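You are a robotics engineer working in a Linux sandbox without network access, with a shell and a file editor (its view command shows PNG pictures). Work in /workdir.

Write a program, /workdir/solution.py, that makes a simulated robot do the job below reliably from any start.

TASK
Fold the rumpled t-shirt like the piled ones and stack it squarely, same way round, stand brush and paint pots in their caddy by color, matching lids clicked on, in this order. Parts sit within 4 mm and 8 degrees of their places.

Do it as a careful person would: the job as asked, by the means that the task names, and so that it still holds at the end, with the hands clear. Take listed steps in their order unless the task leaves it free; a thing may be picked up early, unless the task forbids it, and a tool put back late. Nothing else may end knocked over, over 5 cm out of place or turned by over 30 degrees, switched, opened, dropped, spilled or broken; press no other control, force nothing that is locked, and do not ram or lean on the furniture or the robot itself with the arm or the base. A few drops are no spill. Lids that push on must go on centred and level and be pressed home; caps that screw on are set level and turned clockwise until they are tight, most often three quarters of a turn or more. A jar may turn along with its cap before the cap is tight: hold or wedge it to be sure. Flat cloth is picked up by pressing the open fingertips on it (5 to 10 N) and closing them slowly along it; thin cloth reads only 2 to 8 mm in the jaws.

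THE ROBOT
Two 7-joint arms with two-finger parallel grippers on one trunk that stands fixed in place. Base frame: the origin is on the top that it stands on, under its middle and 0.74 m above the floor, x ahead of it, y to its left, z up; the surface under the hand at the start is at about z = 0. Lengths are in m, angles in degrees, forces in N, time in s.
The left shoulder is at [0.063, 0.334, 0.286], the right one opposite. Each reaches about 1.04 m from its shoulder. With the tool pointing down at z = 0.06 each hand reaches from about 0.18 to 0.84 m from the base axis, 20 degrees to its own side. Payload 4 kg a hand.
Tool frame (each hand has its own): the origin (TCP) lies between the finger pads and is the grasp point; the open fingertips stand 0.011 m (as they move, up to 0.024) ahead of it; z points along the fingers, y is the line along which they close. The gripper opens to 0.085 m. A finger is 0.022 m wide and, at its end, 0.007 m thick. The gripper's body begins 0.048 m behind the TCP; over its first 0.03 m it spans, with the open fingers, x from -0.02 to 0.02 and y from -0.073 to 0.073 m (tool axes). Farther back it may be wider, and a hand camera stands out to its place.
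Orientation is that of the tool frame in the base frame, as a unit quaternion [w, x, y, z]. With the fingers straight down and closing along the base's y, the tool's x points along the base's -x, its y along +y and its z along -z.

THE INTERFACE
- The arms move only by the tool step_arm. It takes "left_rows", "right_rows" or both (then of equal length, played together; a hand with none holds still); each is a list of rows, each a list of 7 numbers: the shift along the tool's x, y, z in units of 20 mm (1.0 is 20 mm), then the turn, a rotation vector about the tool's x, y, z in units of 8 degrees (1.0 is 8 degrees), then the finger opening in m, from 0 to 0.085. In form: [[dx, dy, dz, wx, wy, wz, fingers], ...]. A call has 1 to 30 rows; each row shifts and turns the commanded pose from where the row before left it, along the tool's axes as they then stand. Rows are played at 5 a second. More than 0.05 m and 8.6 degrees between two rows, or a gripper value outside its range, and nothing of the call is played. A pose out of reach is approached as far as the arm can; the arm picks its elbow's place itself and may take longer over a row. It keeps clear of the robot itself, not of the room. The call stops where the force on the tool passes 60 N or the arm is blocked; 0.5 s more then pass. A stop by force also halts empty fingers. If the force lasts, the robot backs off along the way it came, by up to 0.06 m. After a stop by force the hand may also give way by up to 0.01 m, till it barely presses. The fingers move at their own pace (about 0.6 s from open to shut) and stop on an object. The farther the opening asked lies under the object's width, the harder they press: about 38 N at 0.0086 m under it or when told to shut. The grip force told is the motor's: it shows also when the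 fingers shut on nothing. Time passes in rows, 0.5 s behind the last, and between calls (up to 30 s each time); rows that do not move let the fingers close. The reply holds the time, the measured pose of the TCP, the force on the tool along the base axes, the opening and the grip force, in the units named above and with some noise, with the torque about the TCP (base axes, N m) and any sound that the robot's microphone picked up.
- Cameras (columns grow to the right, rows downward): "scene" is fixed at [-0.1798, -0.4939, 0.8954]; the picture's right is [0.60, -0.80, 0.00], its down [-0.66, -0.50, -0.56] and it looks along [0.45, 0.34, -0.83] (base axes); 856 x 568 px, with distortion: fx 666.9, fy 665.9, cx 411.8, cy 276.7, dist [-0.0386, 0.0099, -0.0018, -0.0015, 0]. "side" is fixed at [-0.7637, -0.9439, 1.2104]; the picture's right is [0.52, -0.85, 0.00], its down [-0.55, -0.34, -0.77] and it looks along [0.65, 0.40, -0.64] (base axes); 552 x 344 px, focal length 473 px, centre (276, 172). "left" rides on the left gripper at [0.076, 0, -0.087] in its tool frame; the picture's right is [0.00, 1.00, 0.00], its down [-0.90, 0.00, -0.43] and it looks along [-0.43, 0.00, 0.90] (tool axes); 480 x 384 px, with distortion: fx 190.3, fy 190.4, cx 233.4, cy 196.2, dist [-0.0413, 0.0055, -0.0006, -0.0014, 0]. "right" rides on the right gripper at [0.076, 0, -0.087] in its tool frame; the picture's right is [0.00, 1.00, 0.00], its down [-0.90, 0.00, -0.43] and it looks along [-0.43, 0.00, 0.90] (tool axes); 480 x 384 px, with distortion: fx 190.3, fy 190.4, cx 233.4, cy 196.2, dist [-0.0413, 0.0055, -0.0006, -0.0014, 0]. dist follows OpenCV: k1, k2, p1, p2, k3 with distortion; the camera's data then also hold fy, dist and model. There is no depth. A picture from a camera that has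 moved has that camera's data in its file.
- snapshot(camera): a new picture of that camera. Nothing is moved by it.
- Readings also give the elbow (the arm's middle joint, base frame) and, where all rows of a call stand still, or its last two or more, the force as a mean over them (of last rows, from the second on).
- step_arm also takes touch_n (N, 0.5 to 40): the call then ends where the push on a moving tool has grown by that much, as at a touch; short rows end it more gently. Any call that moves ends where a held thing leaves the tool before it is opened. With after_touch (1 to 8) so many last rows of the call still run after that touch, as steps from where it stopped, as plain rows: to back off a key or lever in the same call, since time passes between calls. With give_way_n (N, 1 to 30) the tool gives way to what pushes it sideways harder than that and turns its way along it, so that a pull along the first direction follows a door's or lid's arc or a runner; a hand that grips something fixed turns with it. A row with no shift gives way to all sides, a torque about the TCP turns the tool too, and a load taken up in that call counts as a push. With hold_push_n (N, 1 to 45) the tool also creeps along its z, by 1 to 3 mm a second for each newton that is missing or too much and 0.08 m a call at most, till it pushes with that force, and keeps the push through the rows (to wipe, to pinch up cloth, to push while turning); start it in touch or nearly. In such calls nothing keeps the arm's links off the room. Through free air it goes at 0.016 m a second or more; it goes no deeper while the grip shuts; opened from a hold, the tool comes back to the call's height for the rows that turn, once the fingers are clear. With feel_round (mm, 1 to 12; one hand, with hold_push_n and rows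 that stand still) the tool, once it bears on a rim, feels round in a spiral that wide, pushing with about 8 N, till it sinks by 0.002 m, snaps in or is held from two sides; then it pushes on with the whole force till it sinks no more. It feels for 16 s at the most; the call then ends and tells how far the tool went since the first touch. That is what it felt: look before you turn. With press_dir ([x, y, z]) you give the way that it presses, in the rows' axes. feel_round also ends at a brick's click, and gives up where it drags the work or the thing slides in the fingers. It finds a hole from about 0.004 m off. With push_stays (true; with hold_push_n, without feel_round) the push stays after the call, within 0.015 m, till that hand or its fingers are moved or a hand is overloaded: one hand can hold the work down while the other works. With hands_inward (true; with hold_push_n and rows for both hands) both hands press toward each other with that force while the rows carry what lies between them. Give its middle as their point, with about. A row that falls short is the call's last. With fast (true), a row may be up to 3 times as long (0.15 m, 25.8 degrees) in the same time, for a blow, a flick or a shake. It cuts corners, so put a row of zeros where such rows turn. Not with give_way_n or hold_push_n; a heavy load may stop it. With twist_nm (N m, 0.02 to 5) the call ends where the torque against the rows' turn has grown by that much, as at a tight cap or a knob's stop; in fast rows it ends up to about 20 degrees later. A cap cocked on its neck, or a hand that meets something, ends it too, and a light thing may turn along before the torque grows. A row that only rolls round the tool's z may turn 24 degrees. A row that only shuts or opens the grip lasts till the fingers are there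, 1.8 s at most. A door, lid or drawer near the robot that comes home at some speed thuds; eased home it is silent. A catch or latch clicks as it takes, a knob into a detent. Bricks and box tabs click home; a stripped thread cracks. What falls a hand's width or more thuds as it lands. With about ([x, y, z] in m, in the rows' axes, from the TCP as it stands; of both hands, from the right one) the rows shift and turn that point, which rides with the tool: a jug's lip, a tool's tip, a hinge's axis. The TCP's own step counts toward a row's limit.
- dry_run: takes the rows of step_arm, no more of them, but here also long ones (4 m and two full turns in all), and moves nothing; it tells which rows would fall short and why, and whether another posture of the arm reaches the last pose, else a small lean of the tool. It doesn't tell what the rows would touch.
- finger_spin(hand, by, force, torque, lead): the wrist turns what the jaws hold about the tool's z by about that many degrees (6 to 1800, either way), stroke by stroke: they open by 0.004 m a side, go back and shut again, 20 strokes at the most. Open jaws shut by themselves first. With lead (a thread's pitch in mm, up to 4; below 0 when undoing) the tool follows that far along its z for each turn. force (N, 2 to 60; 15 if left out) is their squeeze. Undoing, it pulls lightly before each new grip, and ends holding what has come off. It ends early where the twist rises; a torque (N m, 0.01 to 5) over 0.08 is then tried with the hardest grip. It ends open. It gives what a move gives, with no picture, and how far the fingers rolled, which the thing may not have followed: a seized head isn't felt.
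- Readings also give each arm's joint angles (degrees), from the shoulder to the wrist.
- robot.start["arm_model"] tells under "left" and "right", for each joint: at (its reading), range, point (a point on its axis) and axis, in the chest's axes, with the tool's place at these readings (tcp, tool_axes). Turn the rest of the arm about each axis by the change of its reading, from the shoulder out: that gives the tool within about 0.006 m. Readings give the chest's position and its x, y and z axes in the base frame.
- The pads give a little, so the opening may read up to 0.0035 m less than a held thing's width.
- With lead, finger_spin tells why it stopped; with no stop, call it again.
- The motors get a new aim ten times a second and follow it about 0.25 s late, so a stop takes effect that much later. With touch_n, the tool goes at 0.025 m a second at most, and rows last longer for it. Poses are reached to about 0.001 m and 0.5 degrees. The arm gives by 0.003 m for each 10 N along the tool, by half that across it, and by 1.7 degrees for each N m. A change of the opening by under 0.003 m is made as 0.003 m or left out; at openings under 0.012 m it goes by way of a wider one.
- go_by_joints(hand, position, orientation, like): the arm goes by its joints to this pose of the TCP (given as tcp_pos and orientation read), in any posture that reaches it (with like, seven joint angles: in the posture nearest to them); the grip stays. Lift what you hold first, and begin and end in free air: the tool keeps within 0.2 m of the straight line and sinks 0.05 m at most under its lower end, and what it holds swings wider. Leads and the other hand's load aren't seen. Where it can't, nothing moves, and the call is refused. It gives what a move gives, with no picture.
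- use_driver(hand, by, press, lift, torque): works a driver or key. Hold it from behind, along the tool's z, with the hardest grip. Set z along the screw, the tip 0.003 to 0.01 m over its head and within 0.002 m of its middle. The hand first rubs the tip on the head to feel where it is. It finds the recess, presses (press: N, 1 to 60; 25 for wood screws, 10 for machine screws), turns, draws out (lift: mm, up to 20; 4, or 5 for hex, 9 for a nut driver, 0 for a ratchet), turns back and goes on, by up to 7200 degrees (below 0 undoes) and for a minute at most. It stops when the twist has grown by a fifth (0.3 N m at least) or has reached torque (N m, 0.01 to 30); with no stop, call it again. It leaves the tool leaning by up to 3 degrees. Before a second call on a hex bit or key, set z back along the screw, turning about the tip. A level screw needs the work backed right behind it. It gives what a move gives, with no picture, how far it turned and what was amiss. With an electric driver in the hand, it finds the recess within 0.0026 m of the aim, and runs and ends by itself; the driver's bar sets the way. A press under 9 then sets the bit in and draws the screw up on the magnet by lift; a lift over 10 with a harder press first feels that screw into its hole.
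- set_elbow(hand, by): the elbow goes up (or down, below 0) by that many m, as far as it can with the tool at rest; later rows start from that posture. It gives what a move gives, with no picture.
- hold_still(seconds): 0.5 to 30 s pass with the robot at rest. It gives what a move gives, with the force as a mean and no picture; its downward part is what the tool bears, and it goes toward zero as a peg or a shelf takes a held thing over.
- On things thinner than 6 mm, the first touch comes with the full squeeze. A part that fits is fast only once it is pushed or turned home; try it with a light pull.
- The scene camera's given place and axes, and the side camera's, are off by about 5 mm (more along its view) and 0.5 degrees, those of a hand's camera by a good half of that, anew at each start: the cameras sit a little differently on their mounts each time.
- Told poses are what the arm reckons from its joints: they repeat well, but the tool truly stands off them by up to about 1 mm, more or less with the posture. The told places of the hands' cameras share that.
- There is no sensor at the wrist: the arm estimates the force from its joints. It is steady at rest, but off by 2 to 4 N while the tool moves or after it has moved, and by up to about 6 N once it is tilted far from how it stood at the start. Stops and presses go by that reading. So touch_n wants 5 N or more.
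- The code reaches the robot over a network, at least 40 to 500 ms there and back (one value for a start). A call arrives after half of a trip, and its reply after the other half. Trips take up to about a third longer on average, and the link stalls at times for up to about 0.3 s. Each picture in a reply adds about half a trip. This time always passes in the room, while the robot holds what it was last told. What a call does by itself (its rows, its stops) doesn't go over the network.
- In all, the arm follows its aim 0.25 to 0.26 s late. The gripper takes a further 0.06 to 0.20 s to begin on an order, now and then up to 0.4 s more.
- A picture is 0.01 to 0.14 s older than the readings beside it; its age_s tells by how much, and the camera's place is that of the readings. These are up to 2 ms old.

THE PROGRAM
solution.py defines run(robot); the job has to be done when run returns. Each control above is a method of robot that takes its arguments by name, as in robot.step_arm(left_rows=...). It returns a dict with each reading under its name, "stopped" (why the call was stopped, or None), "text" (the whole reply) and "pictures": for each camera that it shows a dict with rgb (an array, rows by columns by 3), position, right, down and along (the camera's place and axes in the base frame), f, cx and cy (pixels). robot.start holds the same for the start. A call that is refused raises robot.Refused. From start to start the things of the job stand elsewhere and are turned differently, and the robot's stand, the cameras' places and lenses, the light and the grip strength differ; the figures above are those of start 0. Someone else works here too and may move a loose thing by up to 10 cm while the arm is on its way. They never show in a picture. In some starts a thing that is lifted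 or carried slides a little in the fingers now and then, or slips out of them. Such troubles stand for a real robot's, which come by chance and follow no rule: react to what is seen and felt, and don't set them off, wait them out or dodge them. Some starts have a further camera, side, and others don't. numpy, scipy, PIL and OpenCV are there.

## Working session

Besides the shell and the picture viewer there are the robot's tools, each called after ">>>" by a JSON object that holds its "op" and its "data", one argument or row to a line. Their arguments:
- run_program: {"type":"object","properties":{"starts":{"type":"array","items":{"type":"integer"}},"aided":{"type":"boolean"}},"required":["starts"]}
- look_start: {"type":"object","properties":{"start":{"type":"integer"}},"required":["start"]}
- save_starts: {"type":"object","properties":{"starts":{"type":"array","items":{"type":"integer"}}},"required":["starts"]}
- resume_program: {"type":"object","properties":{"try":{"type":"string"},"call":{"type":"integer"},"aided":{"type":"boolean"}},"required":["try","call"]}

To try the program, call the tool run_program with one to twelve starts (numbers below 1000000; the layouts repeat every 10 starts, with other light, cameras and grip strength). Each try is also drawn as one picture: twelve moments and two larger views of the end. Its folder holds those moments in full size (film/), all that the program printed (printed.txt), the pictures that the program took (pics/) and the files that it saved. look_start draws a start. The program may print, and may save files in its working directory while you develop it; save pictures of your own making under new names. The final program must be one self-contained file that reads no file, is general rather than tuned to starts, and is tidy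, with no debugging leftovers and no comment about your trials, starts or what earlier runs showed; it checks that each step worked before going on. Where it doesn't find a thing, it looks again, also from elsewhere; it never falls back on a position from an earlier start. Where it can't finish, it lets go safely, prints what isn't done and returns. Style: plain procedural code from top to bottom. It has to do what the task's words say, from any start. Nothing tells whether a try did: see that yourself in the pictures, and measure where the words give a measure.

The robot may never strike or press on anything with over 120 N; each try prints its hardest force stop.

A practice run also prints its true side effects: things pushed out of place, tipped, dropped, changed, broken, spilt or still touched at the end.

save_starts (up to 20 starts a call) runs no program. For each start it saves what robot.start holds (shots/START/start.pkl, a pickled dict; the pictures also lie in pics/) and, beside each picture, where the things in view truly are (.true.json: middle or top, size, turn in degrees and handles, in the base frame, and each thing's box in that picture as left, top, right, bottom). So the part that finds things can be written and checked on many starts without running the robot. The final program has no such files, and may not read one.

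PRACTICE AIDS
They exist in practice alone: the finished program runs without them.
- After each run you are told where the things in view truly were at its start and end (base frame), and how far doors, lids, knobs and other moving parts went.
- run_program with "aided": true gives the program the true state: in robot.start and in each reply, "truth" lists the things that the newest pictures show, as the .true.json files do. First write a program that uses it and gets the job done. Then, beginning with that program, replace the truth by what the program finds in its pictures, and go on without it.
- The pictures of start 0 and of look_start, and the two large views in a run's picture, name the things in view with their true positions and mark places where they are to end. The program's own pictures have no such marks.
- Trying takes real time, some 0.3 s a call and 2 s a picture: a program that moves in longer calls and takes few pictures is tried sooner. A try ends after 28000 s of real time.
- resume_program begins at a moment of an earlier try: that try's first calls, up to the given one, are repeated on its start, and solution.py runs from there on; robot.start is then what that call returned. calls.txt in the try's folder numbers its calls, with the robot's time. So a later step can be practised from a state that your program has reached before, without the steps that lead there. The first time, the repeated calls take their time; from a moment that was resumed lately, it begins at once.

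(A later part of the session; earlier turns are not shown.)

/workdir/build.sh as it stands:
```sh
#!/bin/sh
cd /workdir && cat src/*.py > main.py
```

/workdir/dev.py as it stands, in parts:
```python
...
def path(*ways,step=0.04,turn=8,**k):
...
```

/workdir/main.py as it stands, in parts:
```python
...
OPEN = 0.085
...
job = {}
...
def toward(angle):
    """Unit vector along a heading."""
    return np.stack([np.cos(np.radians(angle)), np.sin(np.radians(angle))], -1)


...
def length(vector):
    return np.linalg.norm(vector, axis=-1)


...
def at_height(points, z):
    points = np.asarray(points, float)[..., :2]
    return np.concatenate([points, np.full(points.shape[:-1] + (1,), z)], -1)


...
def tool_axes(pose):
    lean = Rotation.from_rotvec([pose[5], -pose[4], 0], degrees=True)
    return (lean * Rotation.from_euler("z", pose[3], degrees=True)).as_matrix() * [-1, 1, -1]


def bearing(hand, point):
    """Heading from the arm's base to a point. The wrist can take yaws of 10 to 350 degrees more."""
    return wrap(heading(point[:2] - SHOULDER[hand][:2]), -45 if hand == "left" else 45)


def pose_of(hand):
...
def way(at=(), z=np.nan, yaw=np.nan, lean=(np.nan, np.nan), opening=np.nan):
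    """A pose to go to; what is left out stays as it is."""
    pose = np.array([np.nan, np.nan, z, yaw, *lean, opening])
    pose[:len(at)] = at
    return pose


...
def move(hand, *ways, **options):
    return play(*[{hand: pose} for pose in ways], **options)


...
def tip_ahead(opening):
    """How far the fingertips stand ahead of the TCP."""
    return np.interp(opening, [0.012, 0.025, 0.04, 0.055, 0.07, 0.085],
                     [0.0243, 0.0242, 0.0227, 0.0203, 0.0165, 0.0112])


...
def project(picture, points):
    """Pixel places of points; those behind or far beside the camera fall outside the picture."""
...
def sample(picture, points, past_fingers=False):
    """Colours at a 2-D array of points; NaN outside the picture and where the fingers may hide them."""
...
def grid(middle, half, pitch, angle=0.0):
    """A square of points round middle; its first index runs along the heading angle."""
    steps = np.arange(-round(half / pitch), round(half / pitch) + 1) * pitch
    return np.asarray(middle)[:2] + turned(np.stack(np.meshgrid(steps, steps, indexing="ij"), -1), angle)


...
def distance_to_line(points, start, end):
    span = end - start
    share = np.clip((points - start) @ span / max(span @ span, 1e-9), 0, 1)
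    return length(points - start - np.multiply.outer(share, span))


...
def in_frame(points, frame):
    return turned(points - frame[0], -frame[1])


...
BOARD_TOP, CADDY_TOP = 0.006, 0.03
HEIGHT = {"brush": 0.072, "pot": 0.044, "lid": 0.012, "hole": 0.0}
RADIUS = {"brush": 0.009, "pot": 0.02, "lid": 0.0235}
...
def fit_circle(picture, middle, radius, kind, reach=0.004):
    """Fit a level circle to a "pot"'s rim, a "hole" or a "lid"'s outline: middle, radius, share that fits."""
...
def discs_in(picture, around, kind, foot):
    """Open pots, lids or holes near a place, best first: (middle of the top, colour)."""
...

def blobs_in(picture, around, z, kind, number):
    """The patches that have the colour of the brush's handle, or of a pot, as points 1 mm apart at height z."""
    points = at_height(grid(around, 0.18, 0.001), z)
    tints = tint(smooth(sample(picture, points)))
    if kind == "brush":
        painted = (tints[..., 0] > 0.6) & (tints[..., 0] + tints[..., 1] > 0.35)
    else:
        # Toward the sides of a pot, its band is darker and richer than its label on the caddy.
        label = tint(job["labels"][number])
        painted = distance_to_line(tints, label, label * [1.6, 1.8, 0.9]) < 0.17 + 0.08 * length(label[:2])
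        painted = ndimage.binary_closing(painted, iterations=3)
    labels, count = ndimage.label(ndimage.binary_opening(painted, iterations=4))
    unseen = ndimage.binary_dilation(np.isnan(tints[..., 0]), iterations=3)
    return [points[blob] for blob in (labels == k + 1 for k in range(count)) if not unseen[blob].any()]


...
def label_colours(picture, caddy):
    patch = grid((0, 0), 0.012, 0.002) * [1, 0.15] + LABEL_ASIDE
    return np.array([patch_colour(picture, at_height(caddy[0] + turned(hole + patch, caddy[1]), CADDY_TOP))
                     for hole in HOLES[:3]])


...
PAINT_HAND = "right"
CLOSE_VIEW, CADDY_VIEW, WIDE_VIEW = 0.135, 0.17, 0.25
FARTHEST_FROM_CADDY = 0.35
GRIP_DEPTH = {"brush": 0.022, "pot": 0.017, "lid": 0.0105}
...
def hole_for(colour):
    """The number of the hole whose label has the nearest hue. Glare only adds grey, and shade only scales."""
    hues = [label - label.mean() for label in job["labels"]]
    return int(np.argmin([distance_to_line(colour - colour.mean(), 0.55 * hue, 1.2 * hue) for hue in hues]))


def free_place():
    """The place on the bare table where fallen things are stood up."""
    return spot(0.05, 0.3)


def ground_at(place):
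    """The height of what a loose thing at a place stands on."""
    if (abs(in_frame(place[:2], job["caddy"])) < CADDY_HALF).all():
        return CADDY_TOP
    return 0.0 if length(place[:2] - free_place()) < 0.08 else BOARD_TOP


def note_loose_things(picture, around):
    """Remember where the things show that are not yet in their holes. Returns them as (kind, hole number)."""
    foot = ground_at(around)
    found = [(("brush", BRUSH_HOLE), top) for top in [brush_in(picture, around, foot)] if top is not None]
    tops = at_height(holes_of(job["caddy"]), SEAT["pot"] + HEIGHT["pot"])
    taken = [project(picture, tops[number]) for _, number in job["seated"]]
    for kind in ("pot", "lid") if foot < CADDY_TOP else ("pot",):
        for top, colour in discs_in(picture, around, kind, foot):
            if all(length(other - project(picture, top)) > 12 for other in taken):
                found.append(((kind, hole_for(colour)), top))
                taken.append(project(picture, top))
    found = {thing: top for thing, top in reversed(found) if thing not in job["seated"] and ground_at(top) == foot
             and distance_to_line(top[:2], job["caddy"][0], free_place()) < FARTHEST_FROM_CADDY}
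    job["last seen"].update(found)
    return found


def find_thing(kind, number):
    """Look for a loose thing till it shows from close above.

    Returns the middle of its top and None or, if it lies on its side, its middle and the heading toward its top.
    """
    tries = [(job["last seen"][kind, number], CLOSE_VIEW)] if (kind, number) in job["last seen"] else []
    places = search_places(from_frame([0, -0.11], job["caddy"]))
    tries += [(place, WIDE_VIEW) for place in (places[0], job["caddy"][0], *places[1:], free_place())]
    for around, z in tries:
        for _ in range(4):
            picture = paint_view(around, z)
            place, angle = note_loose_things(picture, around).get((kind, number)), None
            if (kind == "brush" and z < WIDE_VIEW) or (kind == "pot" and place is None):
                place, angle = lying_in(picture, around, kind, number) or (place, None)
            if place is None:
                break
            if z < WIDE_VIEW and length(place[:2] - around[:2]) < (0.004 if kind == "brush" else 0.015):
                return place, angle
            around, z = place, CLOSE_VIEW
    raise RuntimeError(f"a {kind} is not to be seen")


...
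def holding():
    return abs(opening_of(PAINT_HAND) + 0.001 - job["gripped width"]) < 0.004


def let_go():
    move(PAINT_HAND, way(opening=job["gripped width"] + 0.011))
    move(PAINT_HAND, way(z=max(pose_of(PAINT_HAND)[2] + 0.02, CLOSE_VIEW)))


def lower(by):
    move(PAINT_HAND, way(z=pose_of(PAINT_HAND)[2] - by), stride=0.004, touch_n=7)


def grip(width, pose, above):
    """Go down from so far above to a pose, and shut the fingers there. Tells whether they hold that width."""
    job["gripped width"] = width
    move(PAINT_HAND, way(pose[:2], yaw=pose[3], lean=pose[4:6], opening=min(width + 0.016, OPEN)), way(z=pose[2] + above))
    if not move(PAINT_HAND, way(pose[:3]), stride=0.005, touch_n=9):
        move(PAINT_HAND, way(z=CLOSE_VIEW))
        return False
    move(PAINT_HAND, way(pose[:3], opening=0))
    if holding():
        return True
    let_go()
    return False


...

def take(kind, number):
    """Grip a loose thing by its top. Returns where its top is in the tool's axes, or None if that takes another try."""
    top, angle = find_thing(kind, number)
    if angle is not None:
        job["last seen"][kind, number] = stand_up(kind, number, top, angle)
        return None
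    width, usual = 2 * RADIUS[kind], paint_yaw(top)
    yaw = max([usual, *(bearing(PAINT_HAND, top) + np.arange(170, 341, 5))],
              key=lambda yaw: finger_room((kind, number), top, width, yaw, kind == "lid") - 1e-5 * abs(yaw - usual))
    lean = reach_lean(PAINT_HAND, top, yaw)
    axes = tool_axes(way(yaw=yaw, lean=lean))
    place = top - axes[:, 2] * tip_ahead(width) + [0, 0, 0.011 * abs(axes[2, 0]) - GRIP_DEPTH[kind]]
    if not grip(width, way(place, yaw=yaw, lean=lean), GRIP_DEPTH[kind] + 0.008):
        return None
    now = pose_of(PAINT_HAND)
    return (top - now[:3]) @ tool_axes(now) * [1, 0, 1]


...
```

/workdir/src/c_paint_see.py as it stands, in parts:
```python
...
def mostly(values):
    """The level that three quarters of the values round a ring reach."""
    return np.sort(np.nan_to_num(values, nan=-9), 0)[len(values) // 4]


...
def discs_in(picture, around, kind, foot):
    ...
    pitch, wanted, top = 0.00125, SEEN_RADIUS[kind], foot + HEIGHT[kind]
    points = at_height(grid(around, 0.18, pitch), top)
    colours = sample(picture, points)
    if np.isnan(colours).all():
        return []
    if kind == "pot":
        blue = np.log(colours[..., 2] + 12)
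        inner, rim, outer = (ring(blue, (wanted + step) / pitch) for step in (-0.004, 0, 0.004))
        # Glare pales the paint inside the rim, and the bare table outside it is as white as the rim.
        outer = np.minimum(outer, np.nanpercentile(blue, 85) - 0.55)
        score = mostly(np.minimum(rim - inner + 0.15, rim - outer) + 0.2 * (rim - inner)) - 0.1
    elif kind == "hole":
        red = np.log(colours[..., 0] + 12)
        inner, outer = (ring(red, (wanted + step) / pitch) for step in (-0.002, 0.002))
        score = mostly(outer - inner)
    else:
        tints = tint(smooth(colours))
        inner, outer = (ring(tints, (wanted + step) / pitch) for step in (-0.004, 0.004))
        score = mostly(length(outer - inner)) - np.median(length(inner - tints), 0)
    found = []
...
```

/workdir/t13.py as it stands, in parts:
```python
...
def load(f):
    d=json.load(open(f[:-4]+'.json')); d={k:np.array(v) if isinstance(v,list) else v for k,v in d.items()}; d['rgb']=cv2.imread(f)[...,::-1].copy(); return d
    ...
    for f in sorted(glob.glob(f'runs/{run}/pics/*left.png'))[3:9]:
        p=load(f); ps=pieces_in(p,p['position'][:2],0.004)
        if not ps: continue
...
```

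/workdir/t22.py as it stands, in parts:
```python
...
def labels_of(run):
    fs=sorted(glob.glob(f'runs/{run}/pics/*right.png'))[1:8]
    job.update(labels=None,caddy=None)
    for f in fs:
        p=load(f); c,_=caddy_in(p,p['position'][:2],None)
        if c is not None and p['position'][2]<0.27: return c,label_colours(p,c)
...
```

View /workdir/runs/056_start193/film.png

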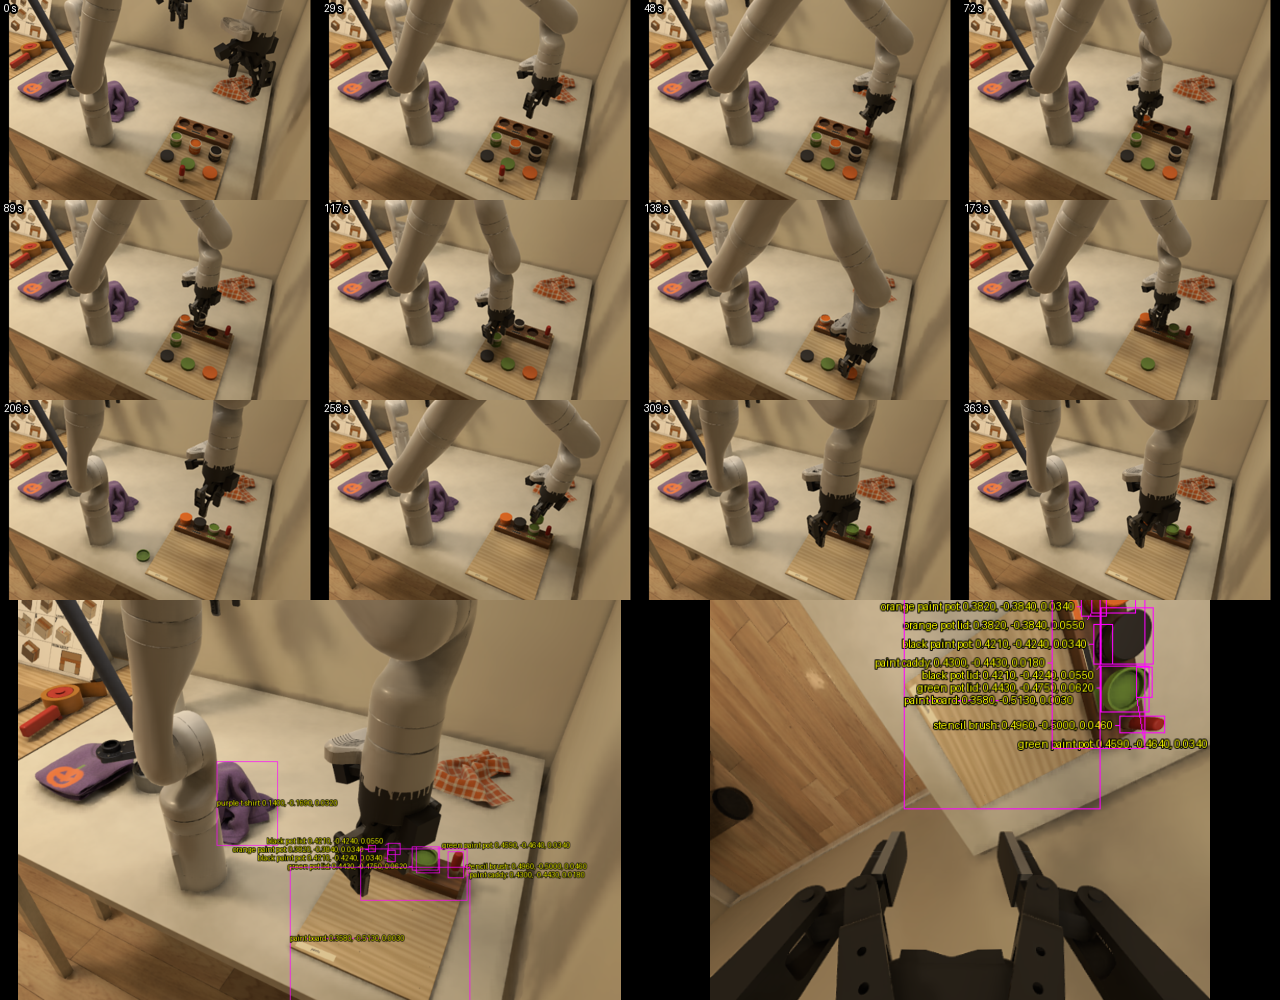

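```bash
cd /workdir; cat t13.py | head -20; cat > t23.py <<'E'
import sys,glob,cv2,numpy as np
from t13 import *
ims=[]
for run,spots in (('056_start193',[(0.1847,-0.4667),(0.2055,-0.4592),(0.3173,-0.5531),(0.262,-0.5),(0.37,-0.607)]),):
    for f in sorted(glob.glob(f'runs/{run}/pics/*right.png'))[1:]:
        p=load(f)
        if p['position'][2]>0.24: continue
        for s in spots:
            if length(p['position'][:2]-s)<0.06:
                im=np.nan_to_num(sample(p,at_height(grid(s,0.04,0.0004),0.015),True)); im=(im*1.4).clip(0,255).astype(np.uint8).copy()
                cv2.putText(im,f.split('/')[-1][:3],(3,15),0,0.5,(255,0,0),1); ims.append(im)
ims+=[ims[0]*0]*(-len(ims)%6)
cv2.imwrite('v/a.png',np.vstack([np.hstack(ims[i:i+6]) for i in range(0,len(ims),6)])[...,::-1])
E
python3 t23.py; grep -l "DROPPED ('lid'" runs/05*/log.txt runs/04*/log.txt 2>/dev/null; grep -h -A3 -B1 "PRESS_LID" runs/05*/log.txt | head -20 | cut -c1-200
```

```text
import sys,glob,json,cv2,numpy as np
from main import *
def load(f):
    d=json.load(open(f[:-4]+'.json')); d={k:np.array(v) if isinstance(v,list) else v for k,v in d.items()}; d['rgb']=cv2.imread(f)[...,::-1].copy(); return d
if __name__=='__main__':
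  for run in sys.argv[1:]:
    for f in sorted(glob.glob(f'runs/{run}/pics/*left.png'))[3:9]:
        p=load(f); ps=pieces_in(p,p['position'][:2],0.004)
        if not ps: continue
        s=max(ps,key=lambda q:len(q['points'])); P=s['points']; l,a,c=hem_of(P); fr=frame_of(P,a,c); al,ac=in_frame(P,fr).T
        print(run,f[-14:],'like %.3f area %.4f len %.3f %.3f reach %.3f %.3f print %.4f dir %.1f'%(l,area(P),al.min(),al.max(),ac.max(),-ac.min(),area(s['print']),fr[1]))
runs/050_start148/log.txt
runs/050_start149/log.txt
runs/050_start150/log.txt
runs/050_start151/log.txt
runs/052_start149/log.txt
runs/052_start150/log.txt
runs/053_start169/log.txt
runs/053_start170/log.txt
#124 t=197.5 rt=237  r[0.4208, -0.3548, 0.1192] F[0.8, -0.5, -0.1] o=0.0851/0.1 q3=-10 ev=-0.10  
PRESS_LID 1 -> True
#125 t=199.2 rt=239  r[0.4835, -0.4301, 0.1348] F[0.5, 1.2, 0.4] o=0.0851/0.0 q3=-10 ev=-0.11  
#126 snap right
TARGET_FOR lid 2 -> [ 0.4593 -0.3943  0.056 ]
--
#162 t=215.6 rt=275  r[0.3864, -0.3885, 0.1204] F[-1.4, 1.1, -1.3] o=0.0853/0.0 q3=-34 ev=-0.17  
PRESS_LID 1 -> True
#163 t=217.0 rt=276  r[0.4451, -0.4672, 0.1348] F[-0.5, 0.2, -1.4] o=0.0853/0.0 q3=-33 ev=-0.19  
#164 snap right
TARGET_FOR lid 2 -> [ 0.4241 -0.4281  0.056 ]
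--
#185 t=348.4 rt=538  r[0.4234, -0.3522, 0.1229] F[0.4, -0.1, 0.6] o=0.0848/0.0 q3=-30 ev=-0.14  
PRESS_LID 1 -> False
#186 t=349.9 rt=540  r[0.4461, -0.3886, 0.135] F[-1.3, 0.3, 0.8] o=0.0848/0.1 q3=-30 ev=-0.15  
#187 snap right
TARGET_FOR lid 1 -> None
```

View /workdir/v/a.png

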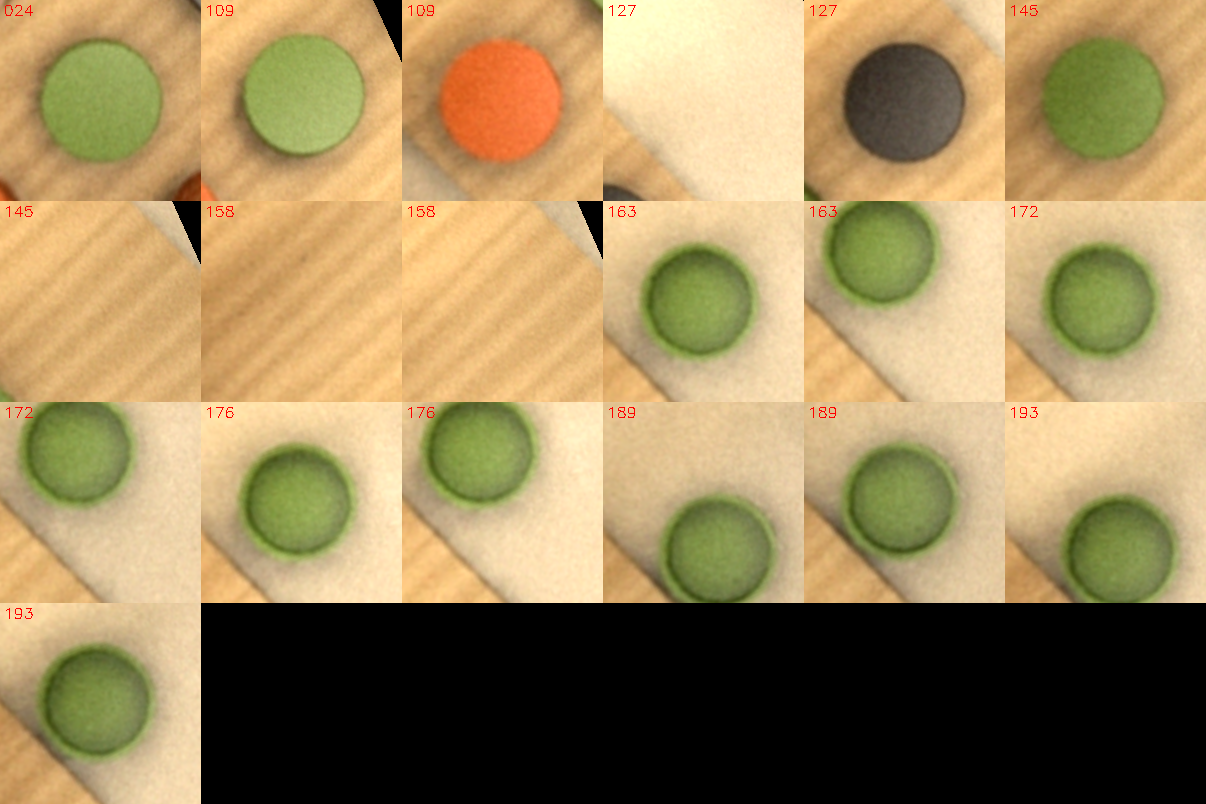

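```bash
cd /workdir; cat > t24.py <<'E'
import sys,glob,re,cv2,numpy as np
from t13 import *
np.set_printoptions(precision=2,suppress=True,linewidth=200)
R=np.array([0.004,0.008,0.012,0.015,0.017,0.018,0.019,0.02,0.021])
ims=[]
for run in sorted(glob.glob('runs/05[0-6]_*')):
    try: L=open(run+'/log.txt').read()
    except: continue
    pics=sorted(glob.glob(run+'/pics/*right.png'))[1:]; k=-1
    for line in L.splitlines():
        if re.match(r'#\d+ snap right',line): k+=1
        m=re.match(r'FIND_THING lid (\d) -> \(?\[([^\]]+)\]',line)
        if m:
            top=np.array(m[2].split(),float); p=load(pics[k]); top,r,sh=fit_circle(p,top,0.0228,'lid')
            pts=at_height(top[:2]+R[:,None,None]*toward(np.arange(0,360,10)),top[2])
            b=np.log(sample(p,pts).mean(2)+12); prof=np.nanmean(b,1)-np.nanmean(b[:2])
            print(run[5:],m[1],'r %.4f sh %.2f'%(r,sh),prof[2:])
            if prof[3:].min()<-0.07:
                im=np.nan_to_num(sample(p,at_height(grid(top,0.032,0.0004),top[2]),True)); im=(im*1.4).clip(0,255).astype(np.uint8).copy()
                cv2.putText(im,run[5:8]+run[-4:]+' %.2f'%prof[3:].min(),(3,15),0,0.45,(255,0,0),1); ims.append(im)
ims+=[ims[0]*0]*(-len(ims)%8)
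cv2.imwrite('v/a.png',np.vstack([np.hstack(ims[i:i+8]) for i in range(0,len(ims),8)])[...,::-1])
E
python3 t24.py > v/o.txt; wc -l v/o.txt; python3 - <<'E'
import numpy as np,re
rows=[l for l in open('/workdir/v/o.txt')]
v=[(np.array(l.split('[')[1].split(']')[0].split(),float),l.strip()) for l in rows]
v.sort(key=lambda x:x[0][3])
for a,l in v[:16]: print(l)
print('...',v[len(v)//2][1]); print(v[-1][1])
E
python3 - <<'E'
import sys; sys.path.insert(0,'/workdir')
import os; os.chdir('/workdir')
from t13 import *
for n in ('163','172','176'):
    p=load(f'runs/056_start193/pics/{n}_right.png')
    for z in (0.018,0.012):
        print(n,z,fit_circle(p,np.array([0.1847,-0.4667,z]),0.0228,'lid'),[d[0].round(4) for d in discs_in(p,(0.1847,-0.4667),'lid',z-0.012)])
E
```

```text
100 v/o.txt
056_start193 2 r 0.0221 sh 0.90 [-0.06 -0.13 -0.2  -0.24 -0.29 -0.28 -0.13]
056_start193 2 r 0.0221 sh 0.73 [-0.05 -0.11 -0.17 -0.2  -0.28 -0.29 -0.14]
052_start150 1 r 0.0236 sh 0.87 [-0.05 -0.11 -0.14 -0.16 -0.28 -0.48 -0.38]
052_start150 1 r 0.0236 sh 0.98 [-0.04 -0.1  -0.12 -0.14 -0.26 -0.45 -0.39]
052_start150 1 r 0.0234 sh 0.80 [-0.05 -0.09 -0.13 -0.14 -0.23 -0.47 -0.44]
050_start150 1 r 0.0236 sh 0.92 [-0.04 -0.08 -0.11 -0.13 -0.24 -0.41 -0.34]
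052_start150 1 r 0.0236 sh 0.95 [-0.04 -0.08 -0.13 -0.13 -0.23 -0.47 -0.39]
050_start151 1 r 0.0222 sh 0.65 [ 0.03  0.01 -0.01 -0.06 -0.18 -0.21 -0.04]
055_start175 1 r 0.0230 sh 1.00 [-0.02 -0.02 -0.04 -0.05 -0.05 -0.06 -0.08]
050_start151 1 r 0.0222 sh 0.80 [ 0.04  0.02  0.   -0.04 -0.17 -0.21  0.01]
050_start146 1 r 0.0230 sh 1.00 [-0.   -0.03 -0.03 -0.03 -0.03 -0.03 -0.06]
050_start148 1 r 0.0232 sh 1.00 [-0.01 -0.02 -0.02 -0.03 -0.03 -0.03 -0.05]
050_start150 1 r 0.0238 sh 1.00 [-0.01 -0.01 -0.02 -0.03 -0.03 -0.03 -0.03]
050_start151 1 r 0.0228 sh 1.00 [-0.02 -0.03 -0.03 -0.03 -0.03 -0.03 -0.08]
052_start150 1 r 0.0238 sh 1.00 [-0.01 -0.02 -0.03 -0.03 -0.04 -0.05 -0.04]
053_start170 1 r 0.0234 sh 1.00 [-0.01 -0.03 -0.03 -0.03 -0.04 -0.04 -0.05]
... 055_start189 0 r 0.0227 sh 1.00 [-0.01 -0.01 -0.01 -0.01 -0.01 -0.01 -0.03]
050_start149 1 r 0.0233 sh 0.88 [0.04 0.07 0.09 0.11 0.11 0.12 0.12]
163 0.018 (array([ 0.18470802, -0.46798051,  0.018     ]), np.float64(0.022662848703923617), np.float64(0.85)) [array([ 0.1847, -0.468 ,  0.018 ])]
163 0.012 (array([ 0.18493916, -0.46890356,  0.012     ]), np.float64(0.02331167548830903), np.float64(0.8666666666666667)) [array([ 0.1849, -0.4689,  0.012 ])]
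172 0.018 (array([ 0.18402392, -0.46753877,  0.018     ]), np.float64(0.022495388778759107), np.float64(0.8333333333333334)) [array([ 0.184 , -0.4675,  0.018 ])]
172 0.012 (array([ 0.18427035, -0.46832594,  0.012     ]), np.float64(0.02315311434404513), np.float64(0.85)) [array([ 0.1843, -0.4683,  0.012 ])]
176 0.018 (array([ 0.18382265, -0.46716928,  0.018     ]), np.float64(0.022095277839274237), np.float64(0.9)) [array([ 0.1838, -0.4672,  0.018 ])]
176 0.012 (array([ 0.18407527, -0.46811916,  0.012     ]), np.float64(0.022741552515834918), np.float64(0.9)) [array([ 0.1841, -0.4681,  0.012 ])]
```

View /workdir/v/a.png

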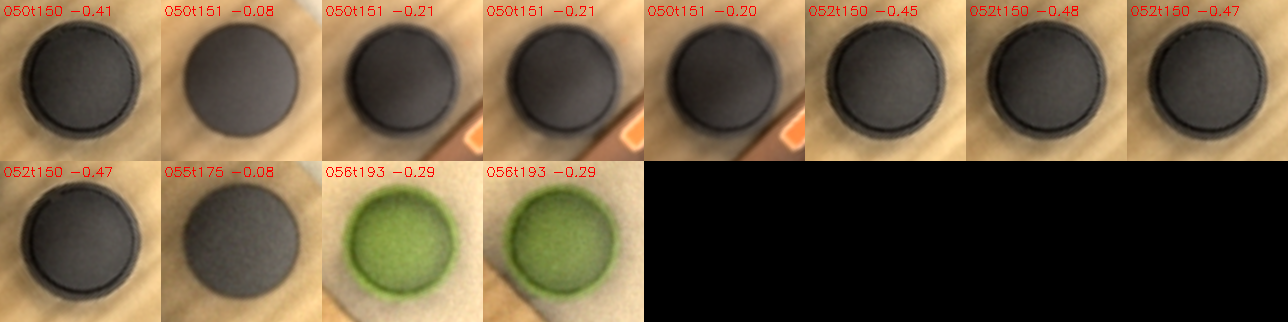

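```bash
cd /workdir; cat > t25.py <<'E'
from t13 import *
np.set_printoptions(precision=3,suppress=True,linewidth=200)
cad=(np.array([0.4305,-0.4425]),-45.)
p=load(sorted(glob.glob('runs/056_start193/pics/*right.png'))[4]); job['labels']=label_colours(p,cad); print(job['labels'])
for n in ('161','163','170','172','174','176','189','191','193'):
    try: p=load(f'runs/056_start193/pics/{n}_right.png')
    except: continue
    print(n,p['position'],'LID',[(d[0],d[1],hole_for(d[1])) for d in discs_in(p,(0.1847,-0.4667),'lid',0.006)],'POT',[(d[0],d[1]) for d in discs_in(p,(0.1847,-0.4667),'pot',0.006)])
E
python3 t25.py
```

```text
[[221.342 111.919  54.1  ]
 [ 51.446  40.613  28.544]
 [ 78.303  86.305  28.279]]
161 [ 0.333 -0.474  0.338] LID [(array([ 0.186, -0.468,  0.018]), array([ 95.76 , 109.487,  46.906], dtype=float32), 2)] POT [(array([ 0.245, -0.573,  0.05 ]), array([197.817, 153.759,  94.367], dtype=float32)), (array([ 0.241, -0.494,  0.05 ]), array([191.726, 152.452,  98.025], dtype=float32)), (array([ 0.328, -0.462,  0.05 ]), array([190.227, 151.945,  98.78 ], dtype=float32))]
163 [ 0.178 -0.436  0.223] LID [(array([ 0.185, -0.468,  0.018]), array([ 87.925, 100.903,  45.144], dtype=float32), 2)] POT [(array([ 0.299, -0.456,  0.05 ]), array([168.281, 131.748,  82.611], dtype=float32))]
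170 [ 0.245 -0.548  0.337] LID [(array([ 0.186, -0.469,  0.018]), array([108.682, 117.026,  68.162], dtype=float32), 2)] POT [(array([ 0.198, -0.541,  0.05 ]), array([192.071, 152.919, 100.865], dtype=float32)), (array([ 0.288, -0.55 ,  0.05 ]), array([170.725, 134.046,  84.213], dtype=float32)), (array([ 0.265, -0.595,  0.05 ]), array([181.124, 142.184,  88.327], dtype=float32))]
172 [ 0.176 -0.441  0.223] LID [(array([ 0.184, -0.468,  0.018]), array([ 88.232, 101.566,  47.458], dtype=float32), 2)] POT [(array([ 0.262, -0.445,  0.05 ]), array([157.625, 124.021,  79.308], dtype=float32))]
174 [ 0.231 -0.407  0.337] LID [(array([ 0.185, -0.467,  0.018]), array([69.347, 80.032, 31.462], dtype=float32), 2)] POT [(array([ 0.061, -0.393,  0.05 ]), array([137.236, 115.447,  84.386], dtype=float32))]
176 [ 0.175 -0.434  0.223] LID [(array([ 0.184, -0.467,  0.018]), array([ 90.701, 104.075,  46.707], dtype=float32), 2)] POT [(array([ 0.308, -0.468,  0.05 ]), array([174.895, 136.49 ,  85.882], dtype=float32))]
189 [ 0.174 -0.433  0.222] LID [(array([ 0.204, -0.46 ,  0.018]), array([86.971, 98.28 , 48.08 ], dtype=float32), 2)] POT [(array([ 0.253, -0.457,  0.05 ]), array([148.041, 115.628,  72.958], dtype=float32)), (array([ 0.297, -0.469,  0.05 ]), array([151.983, 118.589,  73.499], dtype=float32)), (array([ 0.217, -0.378,  0.05 ]), array([167.115, 148.175, 118.971], dtype=float32))]
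191 [ 0.333 -0.474  0.338] LID [(array([ 0.207, -0.46 ,  0.018]), array([77.235, 88.601, 38.035], dtype=float32), 2)] POT [(array([ 0.287, -0.449,  0.05 ]), array([155.609, 123.625,  80.528], dtype=float32)), (array([ 0.26 , -0.569,  0.05 ]), array([165.585, 128.3  ,  77.249], dtype=float32)), (array([ 0.174, -0.553,  0.05 ]), array([162.789, 138.976, 101.538], dtype=float32))]
193 [ 0.197 -0.43   0.222] LID [(array([ 0.205, -0.46 ,  0.018]), array([79.289, 90.458, 41.993], dtype=float32), 2)] POT []
```

```bash
cd /workdir; cat > t26.py <<'E'
import sys,glob,re,json,pickle,numpy as np
from t13 import *
from multiprocessing import Pool
def truth(s):
    T=json.load(open(sorted(glob.glob(f'shots/{s%10}/pics/*scene*.true.json'))[0]))['things']
    return [np.array(t['centre'][:2]) for t in T if 'paint pot' in t['name']]
def one(a):
    run,f=a; s=int(run.split('start')[1]); P=truth(s); p=load(f); out=[]
    around=p['position'][:2]
    for top,col in discs_in(p,around,'pot',0.006):
        m,r,sh=fit_circle(p,top,0.0192,'pot')
        ang=toward(np.arange(0,360,10))
        b=[np.log(sample(p,at_height(m[:2]+rr*ang[None],m[2]))[0,:,2]+12) for rr in (r-0.0045,r,r+0.0045)]
        d=min(length(m[:2]-q) for q in P)
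        cad=P[0]+[0.064,0.064]
        incad=(abs(in_frame(m[:2],(cad,-45)))<[0.125,0.06]).all()
        out.append((run,f[-13:-10],d,incad,sh,np.nanmedian(b[1]-b[0]),np.nanmedian(b[1]-b[2]),p['position'][2],col,m[:2]))
    return out
if __name__=='__main__':
    J=[(r,f) for r in sorted(glob.glob('runs/05[56]_*')+glob.glob('runs/047_*')) for f in sorted(glob.glob(r+'/pics/*right.png'))[1::2]]
    print(len(J))
    with Pool(2) as P: R=sum(P.map(one,J),[])
    pickle.dump(R,open('v/pots.pkl','wb'))
E
time python3 t26.py; python3 - <<'E'
import pickle,numpy as np
R=pickle.load(open('/workdir/v/pots.pkl','rb'))
T=[r for r in R if r[2]<0.005]; F=[r for r in R if r[2]>=0.005 and not r[3]]
np.set_printoptions(precision=2,suppress=True,linewidth=200)
for n,S in (('true',T),('false',F)):
    A=np.array([r[4:7] for r in S]); print(n,len(S)); print(np.percentile(A,[0,1,5,25,50,75,95,99,100],axis=0).T)
print('lowest true'); [print(r) for r in sorted(T,key=lambda r:r[5])[:6]]
print('highest false'); [print(r) for r in sorted(F,key=lambda r:-r[5])[:12]]
E
```

```text
506
true 498
[[0.48 0.58 0.78 1.   1.   1.   1.   1.   1.  ]
 [0.03 0.19 0.47 0.98 1.17 1.38 1.54 1.64 1.67]
 [0.06 0.3  0.38 0.51 0.59 0.68 0.78 0.82 0.84]]
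false 195
[[ 0.25  0.3   0.38  0.43  0.52  1.    1.    1.    1.  ]
 [-0.   -0.    0.    0.02  0.07  1.06  1.54  1.67  1.69]
 [-0.14 -0.08 -0.04  0.    0.02  0.56  0.76  0.82  0.84]]
lowest true
('runs/056_start193', '211', np.float64(0.0007504890768658274), np.False_, np.float64(0.48333333333333334), np.float32(0.02738738), np.float32(0.05771756), np.float64(0.3374), array([178.64, 141.53,  90.5 ], dtype=float32), array([ 0.36, -0.51]))
('runs/055_start175', '109', np.float64(0.0023613498925185487), np.False_, np.float64(1.0), np.float32(0.12774134), np.float32(0.42341375), np.float64(0.3367), array([164.  , 174.49, 130.69], dtype=float32), array([ 0.31, -0.38]))
('runs/056_start197', '021', np.float64(0.00457417761036314), np.False_, np.float64(1.0), np.float32(0.1470797), np.float32(0.46629715), np.float64(0.3377), array([133.77, 138.39,  99.26], dtype=float32), array([ 0.24, -0.45]))
('runs/055_start189', '108', np.float64(0.0008536699887596283), np.False_, np.float64(1.0), np.float32(0.17736244), np.float32(0.418298), np.float64(0.3367), array([128.97, 138.52,  98.83], dtype=float32), array([ 0.24, -0.46]))
('runs/055_start179', '104', np.float64(0.00204120677343918), np.False_, np.float64(1.0), np.float32(0.18332005), np.float32(0.45454764), np.float64(0.3383), array([134.06, 145.61, 107.79], dtype=float32), array([ 0.24, -0.46]))
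('runs/055_start174', '104', np.float64(0.0023270617931491168), np.False_, np.float64(1.0), np.float32(0.18778753), np.float32(0.45539188), np.float64(0.3378), array([115.03, 127.16,  87.31], dtype=float32), array([ 0.31, -0.45]))
highest false
('runs/055_start176', '129', np.float64(0.008639938705862105), np.False_, np.float64(0.8833333333333333), np.float32(1.6893034), np.float32(0.7417879), np.float64(0.1715), array([178.44,  76.46,  16.15], dtype=float32), array([ 0.39, -0.48]))
('runs/056_start196', '033', np.float64(0.005125650462088156), np.False_, np.float64(1.0), np.float32(1.6782972), np.float32(0.7849021), np.float64(0.1717), array([171.83,  72.73,  16.16], dtype=float32), array([ 0.4 , -0.47]))
('runs/047_start124', '173', np.float64(0.005943852647250951), np.False_, np.float64(1.0), np.float32(1.6697124), np.float32(0.82003284), np.float64(0.1718), array([168.57,  73.81,  18.38], dtype=float32), array([ 0.36, -0.5 ]))
('runs/055_start178', '119', np.float64(0.005117793679198941), np.False_, np.float64(1.0), np.float32(1.6481788), np.float32(0.8201184), np.float64(0.1719), array([202.56,  89.49,  23.08], dtype=float32), array([ 0.36, -0.44]))
('runs/047_start131', '113', np.float64(0.005557473877115068), np.False_, np.float64(1.0), np.float32(1.6404737), np.float32(0.8125839), np.float64(0.1706), array([144.89,  65.72,  14.37], dtype=float32), array([ 0.32, -0.47]))
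('runs/055_start176', '135', np.float64(0.007087928288883446), np.False_, np.float64(1.0), np.float32(1.630804), np.float32(0.73002934), np.float64(0.2424), array([34.02, 27.8 , 20.11], dtype=float32), array([ 0.45, -0.53]))
('runs/055_start178', '126', np.float64(0.005051722492480079), np.False_, np.float64(1.0), np.float32(1.6170315), np.float32(0.7037058), np.float64(0.2417), array([37.48, 29.78, 22.35], dtype=float32), array([ 0.41, -0.49]))
('runs/047_start128', '302', np.float64(0.00505664163178606), np.False_, np.float64(1.0), np.float32(1.6076314), np.float32(0.78307295), np.float64(0.1698), array([202.05,  86.85,  22.19], dtype=float32), array([ 0.36, -0.43]))
('runs/047_start120', '114', np.float64(0.008511248167330902), np.False_, np.float64(1.0), np.float32(1.581013), np.float32(0.7577002), np.float64(0.1718), array([201.9 ,  90.43,  24.08], dtype=float32), array([ 0.36, -0.44]))
('runs/047_start124', '183', np.float64(0.005226230059870512), np.False_, np.float64(1.0), np.float32(1.5598459), np.float32(0.73306966), np.float64(0.2219), array([169.65,  72.7 ,  18.68], dtype=float32), array([ 0.36, -0.5 ]))
('runs/055_start176', '135', np.float64(0.007381459011904197), np.False_, np.float64(1.0), np.float32(1.5251551), np.float32(0.76280785), np.float64(0.2424), array([195.04,  85.19,  22.57], dtype=float32), array([ 0.39, -0.47]))
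('runs/047_start124', '179', np.float64(0.006112967145751151), np.False_, np.float64(1.0), np.float32(1.5192051), np.float32(0.81536436), np.float64(0.2421), array([189.87,  84.96,  25.  ], dtype=float32), array([ 0.36, -0.5 ]))
real	0m24.986s
user	0m43.511s
sys	0m3.537s
```

```bash
cd /workdir; python3 - <<'E'
p='src/c_paint_see.py'
s=open(p).read()
old='''        # Glare pales the paint inside the rim, and the bare table outside it is as white as the rim.
        outer = np.minimum(outer, np.nanpercentile(blue, 85) - 0.55)
        score = mostly(np.minimum(rim - inner + 0.15, rim - outer) + 0.2 * (rim - inner)) - 0.1
'''
new='''        stands_out = mostly(2 * rim - inner - outer) > 0.15
        # Glare pales the paint inside the rim, and the bare table outside it is as white as the rim.
        outer = np.minimum(outer, np.nanpercentile(blue, 85) - 0.55)
        score = stands_out * (mostly(np.minimum(rim - inner + 0.15, rim - outer) + 0.2 * (rim - inner)) - 0.1)
'''
assert old in s
open(p,'w').write(s.replace(old,new))
E
./build.sh; cp v/pots.pkl v/pots0.pkl; python3 t26.py; python3 - <<'E'
import pickle,numpy as np
np.set_printoptions(precision=2,suppress=True,linewidth=200)
for f in ('pots0','pots'):
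    R=pickle.load(open(f'/workdir/v/{f}.pkl','rb'))
    print(f,'real-looking',sum(r[5]+r[6]>0.45 for r in R),'weak',sum(r[5]+r[6]<=0.45 for r in R))
for r in sorted(R,key=lambda r:r[5]+r[6])[:8]: print(r)
E
```

```text
506
pots0 real-looking 911 weak 128
pots real-looking 904 weak 0
('runs/055_start175', '109', np.float64(0.0023613498925185487), np.False_, np.float64(1.0), np.float32(0.12774134), np.float32(0.42341375), np.float64(0.3367), array([164.  , 174.49, 130.69], dtype=float32), array([ 0.31, -0.38]))
('runs/055_start177', '130', np.float64(0.05365318642055215), np.False_, np.float64(0.7), np.float32(0.60636306), np.float32(-0.05327511), np.float64(0.2225), array([52.72, 46.15, 39.86], dtype=float32), array([ 0.21, -0.49]))
('runs/056_start199', '021', np.float64(0.005328833850503114), np.False_, np.float64(1.0), np.float32(0.13233781), np.float32(0.42475867), np.float64(0.3379), array([153.03, 160.95, 117.58], dtype=float32), array([ 0.24, -0.45]))
('runs/055_start189', '108', np.float64(0.0008536699887596283), np.False_, np.float64(1.0), np.float32(0.17736244), np.float32(0.418298), np.float64(0.3367), array([128.97, 138.52,  98.83], dtype=float32), array([ 0.24, -0.46]))
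('runs/056_start197', '021', np.float64(0.00457417761036314), np.False_, np.float64(1.0), np.float32(0.1470797), np.float32(0.46629715), np.float64(0.3377), array([133.77, 138.39,  99.26], dtype=float32), array([ 0.24, -0.45]))
('runs/055_start179', '104', np.float64(0.00204120677343918), np.False_, np.float64(1.0), np.float32(0.18332005), np.float32(0.45454764), np.float64(0.3383), array([134.06, 145.61, 107.79], dtype=float32), array([ 0.24, -0.46]))
('runs/056_start191', '021', np.float64(0.002432249726199275), np.False_, np.float64(1.0), np.float32(0.18784022), np.float32(0.45197034), np.float64(0.3378), array([160.24, 169.13, 123.52], dtype=float32), array([ 0.28, -0.42]))
('runs/055_start174', '104', np.float64(0.0023270617931491168), np.False_, np.float64(1.0), np.float32(0.18778753), np.float32(0.45539188), np.float64(0.3378), array([115.03, 127.16,  87.31], dtype=float32), array([ 0.31, -0.45]))
```

```bash
cd /workdir; python3 - <<'E'
import pickle,numpy as np
np.set_printoptions(precision=2,suppress=True,linewidth=200)
A,B=(pickle.load(open(f'/workdir/v/{f}.pkl','rb')) for f in ('pots0','pots'))
for a in A:
    if a[5]+a[6]>0.45 and not any(b[:2]==a[:2] and np.linalg.norm(b[9]-a[9])<0.005 for b in B): print(*a[:2],np.round(np.array(a[2:8],float),3),a[8],a[9])
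E
```

```text
runs/047_start122 095 [0.   0.   0.58 1.28 0.48 0.34] [31.04 21.95 13.37] [ 0.34 -0.55]
runs/047_start129 102 [0.   0.   0.52 1.53 0.34 0.34] [36.54 29.85 21.54] [ 0.34 -0.56]
runs/047_start137 095 [0.   0.   0.5  1.44 0.33 0.34] [30.34 24.   18.06] [ 0.34 -0.56]
runs/055_start177 095 [0.01 0.   0.62 1.47 0.44 0.34] [29.74 23.63 15.89] [ 0.34 -0.55]
runs/055_start189 095 [0.01 0.   0.62 0.56 0.28 0.34] [30.56 25.02 17.04] [ 0.35 -0.55]
runs/056_start192 007 [0.01 0.   1.   0.78 0.33 0.34] [70.08 83.05 27.76] [ 0.24 -0.46]
runs/056_start192 007 [0.   0.   0.58 1.23 0.32 0.34] [33.56 25.88 17.05] [ 0.34 -0.56]
runs/056_start197 134 [0.11 1.   1.   1.14 0.48 0.22] [ 82.07 100.17  34.07] [ 0.39 -0.46]
runs/056_start199 007 [0.01 0.   0.58 1.16 0.25 0.34] [33.68 26.8  18.23] [ 0.35 -0.56]
```

```bash
cd /workdir; sed -i 's/stands_out = mostly(2 \* rim - inner - outer) > 0.15/stands_out = np.median(np.nan_to_num(2 * rim - inner - outer), 0) > 0.2/' src/c_paint_see.py; ./build.sh; python3 t26.py; python3 - <<'E'
import pickle,numpy as np
np.set_printoptions(precision=2,suppress=True,linewidth=200)
A,B=(pickle.load(open(f'/workdir/v/{f}.pkl','rb')) for f in ('pots0','pots'))
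print('real-looking',sum(r[5]+r[6]>0.45 for r in B),'weak',sum(r[5]+r[6]<=0.45 for r in B))
for a in A:
    if a[5]+a[6]>0.45 and not any(b[:2]==a[:2] and np.linalg.norm(b[9]-a[9])<0.005 for b in B): print(*a[:2],np.round(np.array(a[2:8],float),3),a[8],a[9])
E
```

```text
506
real-looking 913 weak 5
```

```bash
cd /workdir; python3 - <<'E'
def sub(p,*pairs):
    s=open(p).read()
    for a,b in pairs:
        assert s.count(a)==1,a
        s=s.replace(a,b)
    open(p,'w').write(s)
sub('src/c_paint_see.py',('''def blobs_in(picture, around, z, kind, number):''','''def is_overturned(picture, top):
    """Whether a lid lies hollow side up: then a ring of shade shows inside its rim."""
    rings = top[:2] + np.multiply.outer([0.004, 0.008, 0.019, 0.0198], toward(np.arange(0, 360, 10)))
    light = np.log(sample(picture, at_height(rings, top[2])).mean(2) + 12)
    return light[2:].mean() < light[:2].mean() - 0.12


def blobs_in(picture, around, z, kind, number):'''))
sub('src/d_paint_do.py',
('''            if all(length(other - project(picture, top)) > 12 for other in taken):
                found.append(((kind, hole_for(colour)), top))
                taken.append(project(picture, top))
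    found = {thing: top for thing, top in reversed(found) if thing not in job["seated"] and ground_at(top) == foot
             and distance_to_line(top[:2], job["caddy"][0], free_place()) < FARTHEST_FROM_CADDY}
''','''            thing = kind, hole_for(colour)
            if thing not in job["seated"] and all(length(other - project(picture, top)) > 12 for other in taken):
                found.append((thing, top))
                taken.append(project(picture, top))
    found = {thing: top for thing, top in reversed(found) if thing not in job["seated"] and ground_at(top) == foot
             and distance_to_line(top[:2], job["caddy"][0], free_place()) < FARTHEST_FROM_CADDY}
'''),
('''    Returns the middle of its top and None or, if it lies on its side, its middle and the heading toward its top.
''','''    Returns that picture, the middle of its top and None or, if it lies on its side, that picture, its middle
    and the heading toward its top.
'''),
('''                return place, angle
''','''                return picture, place, angle
'''),
('''def grip(width, pose, above):
    """Go down from so far above to a pose, and shut the fingers there. Tells whether they hold that width."""
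    job["gripped width"] = width
    move(PAINT_HAND, way(pose[:2], yaw=pose[3], lean=pose[4:6], opening=min(width + 0.016, OPEN)), way(z=pose[2] + above))
    if not move(PAINT_HAND, way(pose[:3]), stride=0.005, touch_n=9):
''','''def approach(width, pose, above):
    """Go down from so far above to a pose, the fingers open round a width. Tells whether nothing was touched."""
    move(PAINT_HAND, way(pose[:2], yaw=pose[3], lean=pose[4:6], opening=min(width + 0.016, OPEN)), way(z=pose[2] + above))
    return move(PAINT_HAND, way(pose[:3]), stride=0.005, touch_n=9)


def grip(width, pose, above):
    """Approach a pose and shut the fingers there. Tells whether they hold that width."""
    job["gripped width"] = width
    if not approach(width, pose, above):
'''),
('''def take(kind, number):
    """Grip a loose thing by its top. Returns where its top is in the tool's axes, or None if that takes another try."""
    top, angle = find_thing(kind, number)
''','''def turn_over():
    """Bring the held lid to the free place and give it two quarter turns there. Returns where to look for it."""
    place, width = free_place(), job["gripped width"]
    yaw = bearing(PAINT_HAND, place) + 270

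    def slanted(lean, z, corner):
        """The pose that has the lid's middle at height z, and just inside one corner of the finger pads."""
        pose = way(yaw=yaw, lean=lean * toward(yaw))
        pose[:3] = at_height(place, z) - tool_axes(pose) @ [0.008 * corner, 0, tip_ahead(width) - 0.003]
        return pose

    flat, on_edge = HEIGHT["lid"] / 2, RADIUS["lid"]
    move(PAINT_HAND, way(z=CLOSE_VIEW), slanted(0, 0.11, 0), slanted(0, flat + 0.012, 0), stride=0.025)
    for corner, first_lean, before, after in ((-1, 0, flat, on_edge), (1, 40, on_edge, flat)):
        if holding():
            lower(0.018)
            move(PAINT_HAND, way(opening=width + 0.008))
            move(PAINT_HAND, *[slanted(lean, before, corner) for lean in range(first_lean, -51, -10)])
            move(PAINT_HAND, way(opening=0))
        if holding():
            move(PAINT_HAND, slanted(-50, 0.045, corner), slanted(40, 0.045, corner), slanted(40, after + 0.01, corner))
    if holding():
        lower(0.018)
    let_go()
    move(PAINT_HAND, way(lean=(0, 0)))
    return at_height(place, HEIGHT["lid"])


def take(kind, number):
    """Grip a loose thing by its top. Returns where its top is in the tool's axes, or None if that takes another try."""
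    picture, top, angle = find_thing(kind, number)
'''),
('''    if not grip(width, way(place, yaw=yaw, lean=lean), GRIP_DEPTH[kind] + 0.008):
        return None
''','''    overturned = kind == "lid" and is_overturned(picture, top)
    if kind == "lid":
        # A lid is so low that the fingertips first feel whether it lies on the board or beside it.
        approach(width, way(place - [0, 0, 0.013], yaw=yaw, lean=lean), 0.03)
        if ground_at(top) > 0 and pose_of(PAINT_HAND)[2] < place[2] - 0.008:
            top, place = top - [0, 0, BOARD_TOP], place - [0, 0, BOARD_TOP]
    if not grip(width, way(place, yaw=yaw, lean=lean), 0 if kind == "lid" else GRIP_DEPTH[kind] + 0.008):
        return None
    if overturned:
        job["last seen"][kind, number] = turn_over()
        return None
'''))
E
./build.sh; sed -n '/^def take/,/^def carry/p' main.py
```

```text
def take(kind, number):
    """Grip a loose thing by its top. Returns where its top is in the tool's axes, or None if that takes another try."""
    picture, top, angle = find_thing(kind, number)
    if angle is not None:
        job["last seen"][kind, number] = stand_up(kind, number, top, angle)
        return None
    width, usual = 2 * RADIUS[kind], paint_yaw(top)
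    yaw = max([usual, *(bearing(PAINT_HAND, top) + np.arange(170, 341, 5))],
              key=lambda yaw: finger_room((kind, number), top, width, yaw, kind == "lid") - 1e-5 * abs(yaw - usual))
    lean = reach_lean(PAINT_HAND, top, yaw)
    axes = tool_axes(way(yaw=yaw, lean=lean))
    place = top - axes[:, 2] * tip_ahead(width) + [0, 0, 0.011 * abs(axes[2, 0]) - GRIP_DEPTH[kind]]
    overturned = kind == "lid" and is_overturned(picture, top)
    if kind == "lid":
        # A lid is so low that the fingertips first feel whether it lies on the board or beside it.
        approach(width, way(place - [0, 0, 0.013], yaw=yaw, lean=lean), 0.03)
        if ground_at(top) > 0 and pose_of(PAINT_HAND)[2] < place[2] - 0.008:
            top, place = top - [0, 0, BOARD_TOP], place - [0, 0, BOARD_TOP]
    if not grip(width, way(place, yaw=yaw, lean=lean), 0 if kind == "lid" else GRIP_DEPTH[kind] + 0.008):
        return None
    if overturned:
        job["last seen"][kind, number] = turn_over()
        return None
    now = pose_of(PAINT_HAND)
    return (top - now[:3]) @ tool_axes(now) * [1, 0, 1]


def carry(kind, number, held, target):
```

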